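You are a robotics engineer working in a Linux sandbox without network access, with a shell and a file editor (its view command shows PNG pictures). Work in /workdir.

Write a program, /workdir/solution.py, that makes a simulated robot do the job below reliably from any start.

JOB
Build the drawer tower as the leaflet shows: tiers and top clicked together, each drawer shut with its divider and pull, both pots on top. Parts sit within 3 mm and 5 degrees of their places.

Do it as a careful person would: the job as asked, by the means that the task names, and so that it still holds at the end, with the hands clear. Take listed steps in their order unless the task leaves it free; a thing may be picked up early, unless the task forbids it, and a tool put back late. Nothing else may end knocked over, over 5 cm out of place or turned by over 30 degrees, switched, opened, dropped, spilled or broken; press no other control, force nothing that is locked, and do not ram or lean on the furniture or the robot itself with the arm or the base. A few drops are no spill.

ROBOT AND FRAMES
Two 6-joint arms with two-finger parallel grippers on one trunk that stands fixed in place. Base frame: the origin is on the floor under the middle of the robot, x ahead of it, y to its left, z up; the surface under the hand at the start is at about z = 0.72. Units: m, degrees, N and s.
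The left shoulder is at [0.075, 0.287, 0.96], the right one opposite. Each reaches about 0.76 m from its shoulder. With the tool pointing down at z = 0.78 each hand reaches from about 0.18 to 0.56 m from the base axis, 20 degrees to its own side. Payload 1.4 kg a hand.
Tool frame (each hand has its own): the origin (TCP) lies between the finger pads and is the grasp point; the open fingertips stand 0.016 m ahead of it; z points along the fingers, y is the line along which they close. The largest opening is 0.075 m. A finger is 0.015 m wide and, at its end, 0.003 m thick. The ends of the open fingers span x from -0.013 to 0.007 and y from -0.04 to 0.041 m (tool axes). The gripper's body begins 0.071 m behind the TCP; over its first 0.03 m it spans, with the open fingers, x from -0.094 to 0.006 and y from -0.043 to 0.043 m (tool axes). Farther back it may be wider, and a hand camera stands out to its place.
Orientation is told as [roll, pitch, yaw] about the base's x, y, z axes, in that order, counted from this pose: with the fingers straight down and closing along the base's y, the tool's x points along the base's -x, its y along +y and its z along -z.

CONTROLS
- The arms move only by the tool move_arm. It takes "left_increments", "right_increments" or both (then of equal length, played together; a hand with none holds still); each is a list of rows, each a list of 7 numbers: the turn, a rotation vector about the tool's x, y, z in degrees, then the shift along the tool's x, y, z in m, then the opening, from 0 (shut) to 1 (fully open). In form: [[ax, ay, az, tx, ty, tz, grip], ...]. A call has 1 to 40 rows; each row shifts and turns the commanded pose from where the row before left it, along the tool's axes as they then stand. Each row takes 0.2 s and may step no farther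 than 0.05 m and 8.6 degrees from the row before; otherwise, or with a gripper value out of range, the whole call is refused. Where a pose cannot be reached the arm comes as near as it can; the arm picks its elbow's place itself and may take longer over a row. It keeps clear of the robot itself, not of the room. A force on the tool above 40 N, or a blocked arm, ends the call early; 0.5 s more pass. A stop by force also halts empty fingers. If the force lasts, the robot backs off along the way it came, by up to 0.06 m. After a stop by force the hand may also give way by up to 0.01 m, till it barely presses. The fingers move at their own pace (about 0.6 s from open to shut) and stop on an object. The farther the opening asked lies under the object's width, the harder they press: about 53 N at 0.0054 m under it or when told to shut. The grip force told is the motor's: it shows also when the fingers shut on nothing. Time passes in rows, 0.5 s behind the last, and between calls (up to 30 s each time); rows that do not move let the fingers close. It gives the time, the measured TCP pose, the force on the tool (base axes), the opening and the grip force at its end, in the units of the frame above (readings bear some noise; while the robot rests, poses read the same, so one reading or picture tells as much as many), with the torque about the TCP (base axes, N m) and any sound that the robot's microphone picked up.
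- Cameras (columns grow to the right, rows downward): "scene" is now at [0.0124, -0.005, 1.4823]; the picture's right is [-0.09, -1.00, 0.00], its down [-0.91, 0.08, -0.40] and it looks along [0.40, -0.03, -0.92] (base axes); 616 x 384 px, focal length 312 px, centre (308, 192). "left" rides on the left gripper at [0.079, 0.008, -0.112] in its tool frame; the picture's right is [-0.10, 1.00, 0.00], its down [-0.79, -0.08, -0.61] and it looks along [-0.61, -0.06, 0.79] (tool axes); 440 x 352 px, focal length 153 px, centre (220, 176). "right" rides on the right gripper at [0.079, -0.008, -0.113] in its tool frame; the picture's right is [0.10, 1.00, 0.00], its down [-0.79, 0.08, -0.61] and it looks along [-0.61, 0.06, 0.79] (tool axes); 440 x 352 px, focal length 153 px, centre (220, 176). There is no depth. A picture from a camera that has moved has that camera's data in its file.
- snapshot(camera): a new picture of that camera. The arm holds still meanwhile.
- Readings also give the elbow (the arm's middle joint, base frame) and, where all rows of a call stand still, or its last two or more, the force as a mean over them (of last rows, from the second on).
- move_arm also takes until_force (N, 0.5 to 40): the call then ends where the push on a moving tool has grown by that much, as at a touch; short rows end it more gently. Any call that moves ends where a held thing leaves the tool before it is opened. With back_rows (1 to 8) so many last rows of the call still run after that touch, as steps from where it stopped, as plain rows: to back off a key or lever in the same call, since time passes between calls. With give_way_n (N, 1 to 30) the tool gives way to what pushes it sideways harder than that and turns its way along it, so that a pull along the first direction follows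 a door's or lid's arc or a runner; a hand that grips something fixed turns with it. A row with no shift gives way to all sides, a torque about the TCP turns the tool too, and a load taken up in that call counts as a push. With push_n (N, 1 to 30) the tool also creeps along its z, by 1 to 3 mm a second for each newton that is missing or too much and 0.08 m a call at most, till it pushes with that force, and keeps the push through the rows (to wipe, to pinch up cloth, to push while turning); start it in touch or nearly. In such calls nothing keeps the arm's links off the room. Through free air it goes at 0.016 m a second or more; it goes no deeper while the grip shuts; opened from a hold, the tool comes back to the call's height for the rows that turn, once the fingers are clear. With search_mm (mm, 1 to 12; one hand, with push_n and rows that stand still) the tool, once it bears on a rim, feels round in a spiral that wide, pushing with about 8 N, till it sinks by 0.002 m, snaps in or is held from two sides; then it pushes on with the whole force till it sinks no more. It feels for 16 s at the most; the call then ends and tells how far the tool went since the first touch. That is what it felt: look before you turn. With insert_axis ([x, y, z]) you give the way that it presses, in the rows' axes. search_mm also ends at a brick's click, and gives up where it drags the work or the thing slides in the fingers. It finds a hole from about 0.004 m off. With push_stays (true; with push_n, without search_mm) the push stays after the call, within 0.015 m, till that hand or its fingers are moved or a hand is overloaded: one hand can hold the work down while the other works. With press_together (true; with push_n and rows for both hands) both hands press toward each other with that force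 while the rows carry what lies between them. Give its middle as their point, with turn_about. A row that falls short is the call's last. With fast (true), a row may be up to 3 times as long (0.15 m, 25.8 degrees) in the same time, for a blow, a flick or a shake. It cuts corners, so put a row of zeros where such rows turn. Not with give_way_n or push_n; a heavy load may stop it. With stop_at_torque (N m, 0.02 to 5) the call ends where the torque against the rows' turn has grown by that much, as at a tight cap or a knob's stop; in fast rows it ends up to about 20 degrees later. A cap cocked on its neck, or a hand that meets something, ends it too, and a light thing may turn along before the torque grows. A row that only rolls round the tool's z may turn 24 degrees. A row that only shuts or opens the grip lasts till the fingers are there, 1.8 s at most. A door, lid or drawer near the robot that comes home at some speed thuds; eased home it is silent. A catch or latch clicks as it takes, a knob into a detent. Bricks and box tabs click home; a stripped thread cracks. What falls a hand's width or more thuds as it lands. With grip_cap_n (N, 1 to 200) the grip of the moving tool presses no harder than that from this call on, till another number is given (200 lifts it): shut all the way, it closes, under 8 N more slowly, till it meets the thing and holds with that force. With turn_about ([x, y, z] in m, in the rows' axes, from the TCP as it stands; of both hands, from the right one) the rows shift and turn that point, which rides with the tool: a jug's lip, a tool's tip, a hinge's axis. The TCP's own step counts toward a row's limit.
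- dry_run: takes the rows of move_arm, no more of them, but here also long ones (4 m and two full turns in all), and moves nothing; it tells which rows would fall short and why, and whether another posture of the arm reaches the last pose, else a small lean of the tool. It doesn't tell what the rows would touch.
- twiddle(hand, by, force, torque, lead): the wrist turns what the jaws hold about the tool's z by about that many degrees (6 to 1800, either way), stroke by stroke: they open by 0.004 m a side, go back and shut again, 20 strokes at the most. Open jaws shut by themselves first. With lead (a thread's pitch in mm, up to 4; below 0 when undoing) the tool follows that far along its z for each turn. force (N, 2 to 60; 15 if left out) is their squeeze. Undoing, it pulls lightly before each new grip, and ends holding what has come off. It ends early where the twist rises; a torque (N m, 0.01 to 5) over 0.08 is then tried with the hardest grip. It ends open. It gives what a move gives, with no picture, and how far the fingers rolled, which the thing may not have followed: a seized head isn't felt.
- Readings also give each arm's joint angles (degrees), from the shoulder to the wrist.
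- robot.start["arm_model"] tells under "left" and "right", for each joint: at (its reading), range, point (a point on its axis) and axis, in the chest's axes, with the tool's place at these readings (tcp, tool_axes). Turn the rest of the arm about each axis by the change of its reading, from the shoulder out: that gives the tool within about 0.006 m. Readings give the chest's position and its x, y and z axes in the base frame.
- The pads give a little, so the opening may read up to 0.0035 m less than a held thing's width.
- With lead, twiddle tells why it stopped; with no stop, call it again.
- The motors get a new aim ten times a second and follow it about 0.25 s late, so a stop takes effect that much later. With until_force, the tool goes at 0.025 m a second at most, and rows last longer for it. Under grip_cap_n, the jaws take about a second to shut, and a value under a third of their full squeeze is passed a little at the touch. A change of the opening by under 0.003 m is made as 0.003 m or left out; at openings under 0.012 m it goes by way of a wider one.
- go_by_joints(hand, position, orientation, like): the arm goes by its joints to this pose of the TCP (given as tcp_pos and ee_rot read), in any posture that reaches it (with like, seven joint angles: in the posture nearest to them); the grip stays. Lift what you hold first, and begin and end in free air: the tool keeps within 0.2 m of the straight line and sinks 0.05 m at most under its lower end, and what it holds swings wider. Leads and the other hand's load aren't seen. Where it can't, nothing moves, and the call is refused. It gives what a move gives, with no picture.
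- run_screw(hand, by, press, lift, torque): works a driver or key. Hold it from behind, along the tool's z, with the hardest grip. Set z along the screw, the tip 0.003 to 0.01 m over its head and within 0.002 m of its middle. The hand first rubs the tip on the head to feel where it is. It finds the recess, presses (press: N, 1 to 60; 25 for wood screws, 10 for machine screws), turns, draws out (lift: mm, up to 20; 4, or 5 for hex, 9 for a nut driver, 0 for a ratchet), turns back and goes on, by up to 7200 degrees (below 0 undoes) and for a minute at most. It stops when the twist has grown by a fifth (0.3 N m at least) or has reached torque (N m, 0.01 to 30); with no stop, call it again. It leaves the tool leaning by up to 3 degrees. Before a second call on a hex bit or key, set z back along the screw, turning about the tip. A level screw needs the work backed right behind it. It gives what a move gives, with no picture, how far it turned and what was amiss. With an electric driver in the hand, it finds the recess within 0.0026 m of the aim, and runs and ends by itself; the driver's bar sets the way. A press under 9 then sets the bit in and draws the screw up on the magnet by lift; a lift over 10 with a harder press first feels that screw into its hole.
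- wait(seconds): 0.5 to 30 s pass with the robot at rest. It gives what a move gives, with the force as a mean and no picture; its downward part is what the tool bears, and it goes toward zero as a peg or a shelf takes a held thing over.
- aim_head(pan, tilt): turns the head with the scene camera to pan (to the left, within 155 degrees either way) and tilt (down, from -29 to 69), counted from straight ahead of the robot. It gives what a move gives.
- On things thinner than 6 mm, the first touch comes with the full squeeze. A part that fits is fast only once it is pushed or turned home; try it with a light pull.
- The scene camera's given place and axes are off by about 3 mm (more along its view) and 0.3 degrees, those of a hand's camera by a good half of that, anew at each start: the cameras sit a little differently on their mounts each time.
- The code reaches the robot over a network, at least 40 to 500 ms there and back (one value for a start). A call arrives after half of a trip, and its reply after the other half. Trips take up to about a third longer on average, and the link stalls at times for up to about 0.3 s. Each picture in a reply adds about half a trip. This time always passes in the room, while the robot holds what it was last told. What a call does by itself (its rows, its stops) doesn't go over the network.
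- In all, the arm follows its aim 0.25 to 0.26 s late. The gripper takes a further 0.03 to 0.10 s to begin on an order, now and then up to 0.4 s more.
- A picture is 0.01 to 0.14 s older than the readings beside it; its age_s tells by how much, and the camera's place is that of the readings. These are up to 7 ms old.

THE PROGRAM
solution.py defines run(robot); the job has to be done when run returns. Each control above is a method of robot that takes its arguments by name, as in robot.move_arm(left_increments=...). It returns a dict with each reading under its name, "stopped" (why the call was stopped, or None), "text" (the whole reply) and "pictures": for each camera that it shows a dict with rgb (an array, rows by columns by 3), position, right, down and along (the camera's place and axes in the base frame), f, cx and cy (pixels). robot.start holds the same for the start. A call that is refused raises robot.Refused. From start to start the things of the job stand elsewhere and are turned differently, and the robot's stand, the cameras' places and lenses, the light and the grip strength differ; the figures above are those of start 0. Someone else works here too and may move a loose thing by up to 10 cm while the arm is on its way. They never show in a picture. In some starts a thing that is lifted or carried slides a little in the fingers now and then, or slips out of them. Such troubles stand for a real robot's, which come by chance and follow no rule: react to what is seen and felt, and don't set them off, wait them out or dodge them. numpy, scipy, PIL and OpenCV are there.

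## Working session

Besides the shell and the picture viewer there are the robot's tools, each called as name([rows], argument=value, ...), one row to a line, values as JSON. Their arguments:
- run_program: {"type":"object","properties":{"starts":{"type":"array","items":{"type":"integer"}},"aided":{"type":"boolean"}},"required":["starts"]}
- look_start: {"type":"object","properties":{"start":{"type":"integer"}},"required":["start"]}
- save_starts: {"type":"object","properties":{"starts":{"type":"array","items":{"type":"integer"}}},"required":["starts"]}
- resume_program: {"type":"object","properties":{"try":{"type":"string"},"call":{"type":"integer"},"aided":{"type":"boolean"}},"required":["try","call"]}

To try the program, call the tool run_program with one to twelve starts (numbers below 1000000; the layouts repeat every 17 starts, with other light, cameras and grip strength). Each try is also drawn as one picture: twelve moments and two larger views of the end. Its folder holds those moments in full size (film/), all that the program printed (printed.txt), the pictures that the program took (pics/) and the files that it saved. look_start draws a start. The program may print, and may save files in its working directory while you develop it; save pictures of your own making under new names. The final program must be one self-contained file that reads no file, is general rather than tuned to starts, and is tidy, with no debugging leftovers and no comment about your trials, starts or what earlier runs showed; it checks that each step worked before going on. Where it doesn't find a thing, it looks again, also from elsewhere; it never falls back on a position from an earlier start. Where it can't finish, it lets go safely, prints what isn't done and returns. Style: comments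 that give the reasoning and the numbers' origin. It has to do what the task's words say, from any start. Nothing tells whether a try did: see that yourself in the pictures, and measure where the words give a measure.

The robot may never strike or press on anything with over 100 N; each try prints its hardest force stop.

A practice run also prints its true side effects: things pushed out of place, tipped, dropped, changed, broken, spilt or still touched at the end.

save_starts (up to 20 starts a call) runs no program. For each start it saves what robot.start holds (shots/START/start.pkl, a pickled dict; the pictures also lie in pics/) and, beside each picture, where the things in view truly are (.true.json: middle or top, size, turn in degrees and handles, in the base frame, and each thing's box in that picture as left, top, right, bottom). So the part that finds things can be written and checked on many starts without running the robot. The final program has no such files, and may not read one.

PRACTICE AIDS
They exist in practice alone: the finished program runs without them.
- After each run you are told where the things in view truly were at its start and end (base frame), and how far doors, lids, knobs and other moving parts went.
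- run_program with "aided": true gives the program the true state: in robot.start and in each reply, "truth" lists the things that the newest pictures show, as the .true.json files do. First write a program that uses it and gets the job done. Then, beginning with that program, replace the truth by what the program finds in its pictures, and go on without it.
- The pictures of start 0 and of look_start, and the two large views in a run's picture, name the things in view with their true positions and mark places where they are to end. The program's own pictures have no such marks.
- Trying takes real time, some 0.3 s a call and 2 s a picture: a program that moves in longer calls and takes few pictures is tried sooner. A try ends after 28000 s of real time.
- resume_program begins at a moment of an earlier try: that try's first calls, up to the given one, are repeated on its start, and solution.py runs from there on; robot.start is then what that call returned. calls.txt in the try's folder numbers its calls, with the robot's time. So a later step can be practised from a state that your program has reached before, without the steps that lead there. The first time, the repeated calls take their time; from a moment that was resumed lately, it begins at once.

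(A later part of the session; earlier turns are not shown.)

run_program(starts=[1013,2717,5230,8841,12007,33339,70125,150001,271828,314159,654321,987654])

```text
start 1013: the program ran to its end; ended at 674 s after 433 calls; force stops 0; side effects: none; picture: runs/080_start1013/film.png
truly, at the start (base frame, m): drawer tier middle [0.482, 0.001, 0.751], turned -90.0 degrees; drawer pull middle [0.34, -0.219, 0.736], turned -117.0 degrees; small drawer middle [0.307, 0.148, 0.743], turned 4.0 degrees; drawer divider middle [0.537, -0.299, 0.741], turned -90.0 degrees; drawer pull middle [0.372, -0.168, 0.736], turned 23.0 degrees; small drawer middle [0.337, -0.056, 0.743], turned -89.0 degrees; drawer divider middle [0.485, -0.299, 0.741], turned -90.0 degrees; drawer divider middle [0.433, -0.299, 0.741], turned -90.0 degrees; drawer pull middle [0.274, -0.347, 0.736], turned -132.0 degrees; small drawer middle [0.318, 0.376, 0.743], turned 78.0 degrees; pen cup middle [0.276, -0.199, 0.756], turned -115.0 degrees; clip pot middle [0.322, 0.028, 0.743], turned -86.0 degrees; drawer tier middle [0.561, 0.362, 0.751], turned 161.0 degrees; drawer tier middle [0.498, 0.156, 0.751], turned -86.0 degrees; top tray middle [0.507, -0.18, 0.736], turned -94.0 degrees; work board middle [0.412, 0.001, 0.727], turned -90.0 degrees
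truly, at the end (base frame, m): drawer tier middle [0.348, -0.023, 0.751], turned -45.0 degrees; drawer pull middle [0.301, -0.071, 0.802], turned -45.0 degrees; small drawer middle [0.347, -0.024, 0.75], turned -45.0 degrees; drawer pull middle [0.3, -0.07, 0.757], turned -45.0 degrees; small drawer middle [0.347, -0.025, 0.795], turned -45.0 degrees; drawer pull middle [0.301, -0.071, 0.846], turned -45.0 degrees; small drawer middle [0.348, -0.025, 0.839], turned -45.0 degrees; pen cup middle [0.354, 0.011, 0.898], turned -118.0 degrees; clip pot middle [0.343, -0.058, 0.885], turned -45.0 degrees; drawer tier middle [0.348, -0.023, 0.795], turned -45.0 degrees; drawer tier middle [0.348, -0.023, 0.839], turned -45.0 degrees; top tray middle [0.348, -0.023, 0.869], turned -45.0 degrees
Setback: the pen cup has been moved
The drawer tower is built.

start 2717: the program ran to its end; ended at 733 s after 465 calls; force stops 0; side effects: none; picture: runs/080_start2717/film.png
truly, at the start (base frame, m): drawer tier middle [0.486, 0.076, 0.751], turned -91.0 degrees; drawer pull middle [0.299, -0.144, 0.736], turned 5.0 degrees; small drawer middle [0.335, 0.26, 0.743], turned -95.0 degrees; drawer divider middle [0.534, -0.225, 0.741], turned -91.0 degrees; drawer pull middle [0.358, -0.213, 0.736], turned -6.0 degrees; small drawer middle [0.338, -0.033, 0.743], turned 23.0 degrees; drawer divider middle [0.482, -0.224, 0.741], turned -91.0 degrees; drawer divider middle [0.43, -0.223, 0.741], turned -91.0 degrees; drawer pull middle [0.241, -0.025, 0.736], turned 124.0 degrees; small drawer middle [0.322, 0.468, 0.743], turned -38.0 degrees; pen cup middle [0.269, -0.257, 0.756], turned 100.0 degrees; clip pot middle [0.334, 0.16, 0.743], turned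 -37.0 degrees; drawer tier middle [0.529, 0.4, 0.751], turned -62.0 degrees; drawer tier middle [0.53, 0.218, 0.751], turned 96.0 degrees; top tray middle [0.505, -0.072, 0.736], turned 95.0 degrees; work board middle [0.416, 0.078, 0.727], turned -91.0 degrees
truly, at the end (base frame, m): drawer tier middle [0.357, -0.019, 0.751], turned -45.0 degrees; drawer pull middle [0.309, -0.066, 0.802], turned -45.0 degrees; small drawer middle [0.355, -0.02, 0.75], turned -45.0 degrees; drawer pull middle [0.309, -0.067, 0.846], turned -45.0 degrees; small drawer middle [0.355, -0.02, 0.795], turned -45.0 degrees; drawer pull middle [0.309, -0.066, 0.757], turned -45.0 degrees; small drawer middle [0.356, -0.021, 0.839], turned -45.0 degrees; pen cup middle [0.362, 0.015, 0.898], turned 55.0 degrees; clip pot middle [0.351, -0.053, 0.885], turned -135.0 degrees; drawer tier middle [0.357, -0.019, 0.795], turned -45.0 degrees; drawer tier middle [0.357, -0.019, 0.839], turned -45.0 degrees; top tray middle [0.357, -0.019, 0.869], turned -45.0 degrees
The drawer tower is built.

start 5230: the program ran to its end; ended at 738 s after 428 calls; force stops 0; side effects: none; picture: runs/080_start5230/film.png
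truly, at the start (base frame, m): drawer tier middle [0.518, 0.03, 0.751], turned -91.0 degrees; drawer pull middle [0.329, -0.319, 0.736], turned -27.0 degrees; small drawer middle [0.367, 0.232, 0.743], turned -172.0 degrees; drawer divider middle [0.57, -0.27, 0.741], turned -91.0 degrees; drawer pull middle [0.424, -0.258, 0.736], turned -111.0 degrees; small drawer middle [0.343, -0.023, 0.743], turned -87.0 degrees; drawer divider middle [0.518, -0.27, 0.741], turned -91.0 degrees; drawer divider middle [0.466, -0.269, 0.741], turned -91.0 degrees; drawer pull middle [0.29, -0.206, 0.736], turned -8.0 degrees; small drawer middle [0.377, 0.382, 0.743], turned -24.0 degrees; pen cup middle [0.326, -0.15, 0.756], turned -145.0 degrees; clip pot middle [0.361, 0.13, 0.743], turned 80.0 degrees; drawer tier middle [0.632, 0.357, 0.751], turned -40.0 degrees; drawer tier middle [0.544, 0.176, 0.751], turned -37.0 degrees; top tray middle [0.515, -0.124, 0.736], turned 146.0 degrees; work board middle [0.448, 0.031, 0.727], turned -91.0 degrees
truly, at the end (base frame, m): drawer tier middle [0.362, -0.015, 0.751], turned -46.0 degrees; drawer pull middle [0.315, -0.062, 0.846], turned -46.0 degrees; small drawer middle [0.361, -0.016, 0.75], turned -46.0 degrees; drawer pull middle [0.314, -0.061, 0.802], turned -46.0 degrees; small drawer middle [0.361, -0.016, 0.795], turned -46.0 degrees; drawer pull middle [0.314, -0.061, 0.757], turned -46.0 degrees; small drawer middle [0.361, -0.017, 0.839], turned -46.0 degrees; pen cup middle [0.369, 0.019, 0.898], turned 82.0 degrees; clip pot middle [0.357, -0.049, 0.885], turned 44.0 degrees; drawer tier middle [0.362, -0.015, 0.795], turned -46.0 degrees; drawer tier middle [0.362, -0.015, 0.839], turned -46.0 degrees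; top tray middle [0.362, -0.015, 0.869], turned -45.0 degrees
The drawer tower is built.

start 8841: the program ran to its end; ended at 937 s after 514 calls; force stops 0; side effects: none; picture: runs/080_start8841/film.png
truly, at the start (base frame, m): drawer tier middle [0.428, -0.024, 0.751], turned -89.0 degrees; drawer pull middle [0.296, -0.273, 0.736], turned 97.0 degrees; small drawer middle [0.311, 0.165, 0.743], turned 35.0 degrees; drawer divider middle [0.491, -0.323, 0.741], turned -89.0 degrees; drawer pull middle [0.199, -0.228, 0.736], turned -104.0 degrees; small drawer middle [0.255, -0.084, 0.743], turned -85.0 degrees; drawer divider middle [0.439, -0.324, 0.741], turned -89.0 degrees; drawer divider middle [0.387, -0.325, 0.741], turned -89.0 degrees; drawer pull middle [0.308, -0.373, 0.736], turned 168.0 degrees; small drawer middle [0.226, 0.316, 0.743], turned 169.0 degrees; pen cup middle [0.286, -0.184, 0.756], turned -69.0 degrees; clip pot middle [0.31, 0.048, 0.743], turned 12.0 degrees; drawer tier middle [0.466, 0.338, 0.751], turned 29.0 degrees; drawer tier middle [0.492, 0.112, 0.751], turned 84.0 degrees; top tray middle [0.486, -0.184, 0.736], turned 37.0 degrees; work board middle [0.358, -0.026, 0.727], turned -89.0 degrees
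truly, at the end (base frame, m): drawer tier middle [0.346, -0.019, 0.751], turned -44.0 degrees; drawer pull middle [0.298, -0.067, 0.802], turned -45.0 degrees; small drawer middle [0.345, -0.021, 0.75], turned -44.0 degrees; drawer pull middle [0.299, -0.067, 0.757], turned -44.0 degrees; small drawer middle [0.345, -0.021, 0.839], turned -44.0 degrees; drawer pull middle [0.3, -0.067, 0.846], turned -44.0 degrees; small drawer middle [0.345, -0.021, 0.795], turned -45.0 degrees; pen cup middle [0.351, 0.014, 0.898], turned -65.0 degrees; clip pot middle [0.341, -0.054, 0.885], turned -44.0 degrees; drawer tier middle [0.346, -0.019, 0.795], turned -44.0 degrees; drawer tier middle [0.346, -0.019, 0.839], turned -44.0 degrees; top tray middle [0.346, -0.019, 0.869], turned -44.0 degrees
The drawer tower is built.

start 12007: the program ran to its end; ended at 758 s after 419 calls; force stops 0; side effects: none; picture: runs/080_start12007/film.png
truly, at the start (base frame, m): drawer tier middle [0.431, 0.018, 0.751], turned 14.0 degrees; drawer pull middle [0.313, -0.175, 0.736], turned 175.0 degrees; small drawer middle [0.254, 0.242, 0.743], turned -9.0 degrees; drawer divider middle [0.484, -0.274, 0.741], turned -92.0 degrees; drawer pull middle [0.306, -0.29, 0.736], turned -107.0 degrees; small drawer middle [0.263, -0.021, 0.743], turned -88.0 degrees; drawer divider middle [0.432, -0.272, 0.741], turned -92.0 degrees; drawer divider middle [0.38, -0.27, 0.741], turned -92.0 degrees; drawer pull middle [0.264, -0.266, 0.736], turned -2.0 degrees; small drawer middle [0.287, 0.398, 0.743], turned 63.0 degrees; pen cup middle [0.218, -0.164, 0.756], turned -148.0 degrees; clip pot middle [0.291, 0.125, 0.743], turned 93.0 degrees; drawer tier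 middle [0.463, 0.406, 0.751], turned 16.0 degrees; drawer tier middle [0.46, 0.182, 0.751], turned -88.0 degrees; top tray middle [0.449, -0.132, 0.736], turned -96.0 degrees; work board middle [0.37, 0.031, 0.727], turned -92.0 degrees
truly, at the end (base frame, m): drawer tier middle [0.346, -0.018, 0.751], turned -44.0 degrees; drawer pull middle [0.299, -0.066, 0.757], turned -44.0 degrees; small drawer middle [0.345, -0.02, 0.75], turned -44.0 degrees; drawer pull middle [0.3, -0.067, 0.846], turned -44.0 degrees; small drawer middle [0.345, -0.02, 0.795], turned -44.0 degrees; drawer pull middle [0.3, -0.067, 0.802], turned -44.0 degrees; small drawer middle [0.345, -0.02, 0.839], turned -44.0 degrees; pen cup middle [0.351, 0.016, 0.898], turned 33.0 degrees; clip pot middle [0.341, -0.052, 0.885], turned 135.0 degrees; drawer tier middle [0.346, -0.018, 0.795], turned -44.0 degrees; drawer tier middle [0.346, -0.018, 0.839], turned -44.0 degrees; top tray middle [0.346, -0.018, 0.869], turned -44.0 degrees
The drawer tower is built.

start 33339: the program ran to its end; ended at 856 s after 454 calls; force stops 0; side effects: none; picture: runs/080_start33339/film.png
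truly, at the start (base frame, m): drawer tier middle [0.522, 0.004, 0.751], turned -91.0 degrees; drawer pull middle [0.339, -0.223, 0.736], turned -103.0 degrees; small drawer middle [0.336, 0.172, 0.743], turned -139.0 degrees; drawer divider middle [0.571, -0.297, 0.741], turned -91.0 degrees; drawer pull middle [0.291, -0.215, 0.736], turned -63.0 degrees; small drawer middle [0.346, -0.047, 0.743], turned -87.0 degrees; drawer divider middle [0.519, -0.296, 0.741], turned -91.0 degrees; drawer divider middle [0.467, -0.295, 0.741], turned -91.0 degrees; drawer pull middle [0.32, -0.308, 0.736], turned 21.0 degrees; small drawer middle [0.336, 0.401, 0.743], turned 151.0 degrees; pen cup middle [0.404, -0.189, 0.756], turned -79.0 degrees; clip pot middle [0.358, 0.063, 0.743], turned -79.0 degrees; drawer tier middle [0.573, 0.354, 0.751], turned -96.0 degrees; drawer tier middle [0.497, 0.149, 0.751], turned 83.0 degrees; top tray middle [0.531, -0.137, 0.736], turned -81.0 degrees; work board middle [0.452, 0.006, 0.727], turned -91.0 degrees
truly, at the end (base frame, m): drawer tier middle [0.365, -0.051, 0.751], turned -46.0 degrees; drawer pull middle [0.316, -0.098, 0.757], turned -46.0 degrees; small drawer middle [0.363, -0.052, 0.75], turned -46.0 degrees; drawer pull middle [0.317, -0.098, 0.802], turned -45.0 degrees; small drawer middle [0.364, -0.053, 0.795], turned -45.0 degrees; drawer pull middle [0.317, -0.098, 0.846], turned -45.0 degrees; small drawer middle [0.364, -0.052, 0.839], turned -45.0 degrees; pen cup middle [0.371, -0.017, 0.898], turned -86.0 degrees; clip pot middle [0.359, -0.085, 0.885], turned -45.0 degrees; drawer tier middle [0.365, -0.051, 0.795], turned -45.0 degrees; drawer tier middle [0.365, -0.051, 0.839], turned -45.0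 degrees; top tray middle [0.365, -0.051, 0.869], turned -45.0 degrees
Setback: the pen cup has been moved
The drawer tower is built.

start 70125: the program ran to its end; ended at 720 s after 461 calls; force stops 0; side effects: none; picture: runs/080_start70125/film.png
truly, at the start (base frame, m): drawer tier middle [0.399, -0.083, 0.751], turned -9.0 degrees; drawer pull middle [0.336, -0.334, 0.736], turned -94.0 degrees; small drawer middle [0.229, 0.146, 0.743], turned 134.0 degrees; drawer divider middle [0.48, -0.366, 0.741], turned -90.0 degrees; drawer pull middle [0.273, -0.417, 0.736], turned 90.0 degrees; small drawer middle [0.251, -0.12, 0.743], turned -86.0 degrees; drawer divider middle [0.428, -0.366, 0.741], turned -90.0 degrees; drawer divider middle [0.376, -0.366, 0.741], turned -90.0 degrees; drawer pull middle [0.208, -0.275, 0.736], turned 106.0 degrees; small drawer middle [0.246, 0.327, 0.743], turned -35.0 degrees; pen cup middle [0.204, -0.377, 0.756], turned -73.0 degrees; clip pot middle [0.286, -0.001, 0.743], turned 94.0 degrees; drawer tier middle [0.467, 0.332, 0.751], turned 136.0 degrees; drawer tier middle [0.479, 0.089, 0.751], turned -70.0 degrees; top tray middle [0.449, -0.24, 0.736], turned -74.0 degrees; work board middle [0.356, -0.066, 0.727], turned -90.0 degrees
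truly, at the end (base frame, m): drawer tier middle [0.339, -0.02, 0.751], turned -46.0 degrees; drawer pull middle [0.29, -0.066, 0.802], turned -45.0 degrees; small drawer middle [0.337, -0.02, 0.795], turned -45.0 degrees; drawer pull middle [0.291, -0.067, 0.846], turned -45.0 degrees; small drawer middle [0.338, -0.021, 0.75], turned -46.0 degrees; drawer pull middle [0.291, -0.067, 0.757], turned -46.0 degrees; small drawer middle [0.338, -0.021, 0.839], turned -45.0 degrees; pen cup middle [0.345, 0.015, 0.898], turned 61.0 degrees; clip pot middle [0.333, -0.054, 0.885], turned 45.0 degrees; drawer tier middle [0.339, -0.02, 0.795], turned -45.0 degrees; drawer tier middle [0.339, -0.02, 0.839], turned -45.0 degrees; top tray middle [0.339, -0.02, 0.869], turned -45.0 degrees
The drawer tower is built.

start 150001: the program ran to its end; ended at 871 s after 427 calls; force stops 0; side effects: none; picture: runs/080_start150001/film.png
truly, at the start (base frame, m): drawer tier middle [0.482, 0.001, 0.751], turned -90.0 degrees; drawer pull middle [0.34, -0.219, 0.736], turned -117.0 degrees; small drawer middle [0.307, 0.148, 0.743], turned 4.0 degrees; drawer divider middle [0.537, -0.299, 0.741], turned -90.0 degrees; drawer pull middle [0.372, -0.168, 0.736], turned 23.0 degrees; small drawer middle [0.337, -0.056, 0.743], turned -89.0 degrees; drawer divider middle [0.485, -0.299, 0.741], turned -90.0 degrees; drawer divider middle [0.433, -0.299, 0.741], turned -90.0 degrees; drawer pull middle [0.274, -0.347, 0.736], turned -132.0 degrees; small drawer middle [0.318, 0.376, 0.743], turned 78.0 degrees; pen cup middle [0.276, -0.199, 0.756], turned -115.0 degrees; clip pot middle [0.322, 0.028, 0.743], turned -86.0 degrees; drawer tier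 middle [0.561, 0.362, 0.751], turned 161.0 degrees; drawer tier middle [0.498, 0.156, 0.751], turned -86.0 degrees; top tray middle [0.507, -0.18, 0.736], turned -94.0 degrees; work board middle [0.412, 0.001, 0.727], turned -90.0 degrees
truly, at the end (base frame, m): drawer tier middle [0.344, -0.023, 0.751], turned -44.0 degrees; drawer pull middle [0.298, -0.072, 0.802], turned -44.0 degrees; small drawer middle [0.343, -0.025, 0.75], turned -44.0 degrees; drawer pull middle [0.298, -0.071, 0.757], turned -44.0 degrees; small drawer middle [0.343, -0.025, 0.795], turned -44.0 degrees; drawer pull middle [0.298, -0.072, 0.846], turned -44.0 degrees; small drawer middle [0.343, -0.025, 0.839], turned -44.0 degrees; pen cup middle [0.349, 0.01, 0.898], turned -159.0 degrees; clip pot middle [0.338, -0.057, 0.885], turned 136.0 degrees; drawer tier middle [0.344, -0.023, 0.795], turned -44.0 degrees; drawer tier middle [0.344, -0.023, 0.839], turned -44.0 degrees; top tray middle [0.344, -0.023, 0.869], turned -44.0 degrees
The drawer tower is built.

start 271828: the program ran to its end; ended at 996 s after 507 calls; force stops 0; side effects: none; picture: runs/080_start271828/film.png
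truly, at the start (base frame, m): drawer tier middle [0.582, -0.079, 0.751], turned -90.0 degrees; drawer pull middle [0.462, -0.305, 0.736], turned -103.0 degrees; small drawer middle [0.386, 0.065, 0.743], turned 98.0 degrees; drawer divider middle [0.637, -0.378, 0.741], turned -90.0 degrees; drawer pull middle [0.359, -0.337, 0.736], turned 10.0 degrees; small drawer middle [0.421, -0.133, 0.743], turned 83.0 degrees; drawer divider middle [0.585, -0.379, 0.741], turned -90.0 degrees; drawer divider middle [0.533, -0.379, 0.741], turned -90.0 degrees; drawer pull middle [0.355, -0.383, 0.736], turned -113.0 degrees; small drawer middle [0.395, 0.205, 0.743], turned 8.0 degrees; pen cup middle [0.449, -0.233, 0.756], turned -5.0 degrees; clip pot middle [0.417, -0.024, 0.743], turned -78.0 degrees; drawer tier middle [0.582, 0.297, 0.751], turned -66.0 degrees; drawer tier middle [0.573, 0.047, 0.751], turned -98.0 degrees; top tray middle [0.577, -0.254, 0.736], turned 173.0 degrees; work board middle [0.512, -0.079, 0.727], turned -90.0 degrees
truly, at the end (base frame, m): drawer tier middle [0.417, 0.027, 0.751], turned -46.0 degrees; drawer pull middle [0.369, -0.019, 0.757], turned -46.0 degrees; small drawer middle [0.416, 0.026, 0.839], turned -46.0 degrees; drawer divider middle [0.425, 0.035, 0.84], turned 134.0 degrees; drawer pull middle [0.37, -0.019, 0.802], turned -46.0 degrees; small drawer middle [0.416, 0.026, 0.75], turned -46.0 degrees; drawer pull middle [0.37, -0.02, 0.846], turned -46.0 degrees; small drawer middle [0.417, 0.026, 0.795], turned -46.0 degrees; pen cup middle [0.423, 0.061, 0.898], turned -7.0 degrees; clip pot middle [0.411, -0.006, 0.885], turned 44.0 degrees; drawer tier middle [0.417, 0.027, 0.795], turned -46.0 degrees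; drawer tier middle [0.417, 0.027, 0.839], turned -46.0 degrees; top tray middle [0.417, 0.027, 0.869], turned -46.0 degrees
Setback: a drawer would not shut
The drawer tower is built.

start 314159: the program ran to its end; ended at 859 s after 493 calls; force stops 0; side effects: none; picture: runs/080_start314159/film.png
truly, at the start (base frame, m): drawer tier middle [0.428, 0.101, 0.751], turned -89.0 degrees; drawer pull middle [0.189, -0.072, 0.736], turned 118.0 degrees; small drawer middle [0.271, 0.279, 0.743], turned -93.0 degrees; drawer divider middle [0.487, -0.199, 0.741], turned -89.0 degrees; drawer pull middle [0.295, -0.188, 0.736], turned 59.0 degrees; small drawer middle [0.293, 0.026, 0.743], turned -180.0 degrees; drawer divider middle [0.435, -0.199, 0.741], turned -89.0 degrees; drawer divider middle [0.383, -0.2, 0.741], turned -89.0 degrees; drawer pull middle [0.232, -0.193, 0.736], turned 163.0 degrees; small drawer middle [0.223, 0.395, 0.743], turned -97.0 degrees; pen cup middle [0.307, -0.112, 0.756], turned -103.0 degrees; clip pot middle [0.306, 0.141, 0.743], turned 140.0 degrees; drawer tier middle [0.465, 0.443, 0.751], turned -35.0 degrees; drawer tier middle [0.441, 0.256, 0.751], turned -85.0 degrees; top tray middle [0.493, -0.031, 0.736], turned -74.0 degrees; work board middle [0.358, 0.1, 0.727], turned -89.0 degrees
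truly, at the end (base frame, m): drawer tier middle [0.346, 0.019, 0.751], turned -45.0 degrees; drawer pull middle [0.299, -0.028, 0.846], turned -45.0 degrees; small drawer middle [0.345, 0.018, 0.75], turned -45.0 degrees; drawer pull middle [0.298, -0.028, 0.757], turned -45.0 degrees; small drawer middle [0.345, 0.018, 0.795], turned -45.0 degrees; drawer pull middle [0.298, -0.028, 0.802], turned -45.0 degrees; small drawer middle [0.345, 0.018, 0.839], turned -45.0 degrees; pen cup middle [0.352, 0.053, 0.898], turned 122.0 degrees; clip pot middle [0.341, -0.015, 0.885], turned 136.0 degrees; drawer tier middle [0.346, 0.019, 0.795], turned -45.0 degrees; drawer tier middle [0.346, 0.019, 0.839], turned -45.0 degrees; top tray middle [0.346, 0.019, 0.869], turned -45.0 degrees; work board middle [0.358, 0.1, 0.727], turned -89.0 degrees
The drawer tower is built.

start 654321: the program ran to its end; ended at 758 s after 447 calls; force stops 0; side effects: none; picture: runs/080_start654321/film.png
truly, at the start (base frame, m): drawer tier middle [0.535, -0.092, 0.751], turned 95.0 degrees; drawer pull middle [0.298, -0.208, 0.736], turned 115.0 degrees; small drawer middle [0.325, 0.1, 0.743], turned -94.0 degrees; drawer divider middle [0.535, -0.38, 0.741], turned -90.0 degrees; drawer pull middle [0.3, -0.382, 0.736], turned 63.0 degrees; small drawer middle [0.296, -0.044, 0.743], turned -1.0 degrees; drawer divider middle [0.483, -0.38, 0.741], turned -90.0 degrees; drawer divider middle [0.431, -0.38, 0.741], turned -90.0 degrees; drawer pull middle [0.291, -0.284, 0.736], turned 38.0 degrees; small drawer middle [0.349, 0.287, 0.743], turned 56.0 degrees; pen cup middle [0.389, -0.244, 0.756], turned -2.0 degrees; clip pot middle [0.408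, -0.025, 0.743], turned -64.0 degrees; drawer tier middle [0.519, 0.324, 0.751], turned 139.0 degrees; drawer tier middle [0.509, 0.129, 0.751], turned 161.0 degrees; top tray middle [0.54, -0.24, 0.736], turned -15.0 degrees; work board middle [0.41, -0.08, 0.727], turned -90.0 degrees
truly, at the end (base frame, m): drawer tier middle [0.342, -0.045, 0.751], turned -46.0 degrees; drawer pull middle [0.292, -0.091, 0.757], turned -46.0 degrees; small drawer middle [0.339, -0.047, 0.75], turned -46.0 degrees; drawer pull middle [0.293, -0.091, 0.846], turned -46.0 degrees; small drawer middle [0.34, -0.046, 0.839], turned -46.0 degrees; drawer pull middle [0.294, -0.092, 0.802], turned -46.0 degrees; small drawer middle [0.341, -0.047, 0.795], turned -46.0 degrees; pen cup middle [0.347, -0.011, 0.898], turned -3.0 degrees; clip pot middle [0.336, -0.079, 0.885], turned -136.0 degrees; drawer tier middle [0.342, -0.045, 0.795], turned -46.0 degrees; drawer tier middle [0.342, -0.045, 0.839], turned -46.0 degrees; top tray middle [0.342, -0.045, 0.869], turned -46.0 degrees
The drawer tower is built.

start 987654: the program ran to its end; ended at 784 s after 425 calls; force stops 0; side effects: none; picture: runs/080_start987654/film.png
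truly, at the start (base frame, m): drawer tier middle [0.431, 0.018, 0.751], turned 14.0 degrees; drawer pull middle [0.313, -0.175, 0.736], turned 175.0 degrees; small drawer middle [0.254, 0.242, 0.743], turned -9.0 degrees; drawer divider middle [0.484, -0.274, 0.741], turned -92.0 degrees; drawer pull middle [0.306, -0.29, 0.736], turned -107.0 degrees; small drawer middle [0.263, -0.021, 0.743], turned -88.0 degrees; drawer divider middle [0.432, -0.272, 0.741], turned -92.0 degrees; drawer divider middle [0.38, -0.27, 0.741], turned -92.0 degrees; drawer pull middle [0.264, -0.266, 0.736], turned -2.0 degrees; small drawer middle [0.287, 0.398, 0.743], turned 63.0 degrees; pen cup middle [0.218, -0.164, 0.756], turned -148.0 degrees; clip pot middle [0.291, 0.125, 0.743], turned 93.0 degrees; drawer tier middle [0.463, 0.406, 0.751], turned 16.0 degrees; drawer tier middle [0.46, 0.182, 0.751], turned -88.0 degrees; top tray middle [0.449, -0.132, 0.736], turned -96.0 degrees; work board middle [0.37, 0.031, 0.727], turned -92.0 degrees
truly, at the end (base frame, m): drawer tier middle [0.342, -0.023, 0.751], turned -47.0 degrees; drawer pull middle [0.293, -0.069, 0.757], turned -47.0 degrees; small drawer middle [0.341, -0.024, 0.75], turned -47.0 degrees; drawer pull middle [0.294, -0.07, 0.846], turned -46.0 degrees; small drawer middle [0.341, -0.025, 0.795], turned -46.0 degrees; drawer pull middle [0.294, -0.07, 0.802], turned -46.0 degrees; small drawer middle [0.342, -0.025, 0.839], turned -46.0 degrees; pen cup middle [0.349, 0.011, 0.898], turned 31.0 degrees; clip pot middle [0.336, -0.057, 0.885], turned 133.0 degrees; drawer tier middle [0.342, -0.023, 0.795], turned -46.0 degrees; drawer tier middle [0.342, -0.023, 0.839], turned -46.0 degrees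; top tray middle [0.342, -0.023, 0.869], turned -46.0 degrees
The drawer tower is built.
```

```bash
cd /workdir && cmp solution.py sol_073.py && cmp solution.py runs/080_start987654/solution.py && python3 -m py_compile solution.py && echo final-ok; cat runs/073_start*/printed.txt runs/079_start*/printed.txt runs/080_start*/printed.txt | sort | uniq -c
```

```text
final-ok
      1 Setback: a drawer would not shut
      1 Setback: the arm was stopped on its way
      3 Setback: the pen cup has been moved
     36 The drawer tower is built.
```

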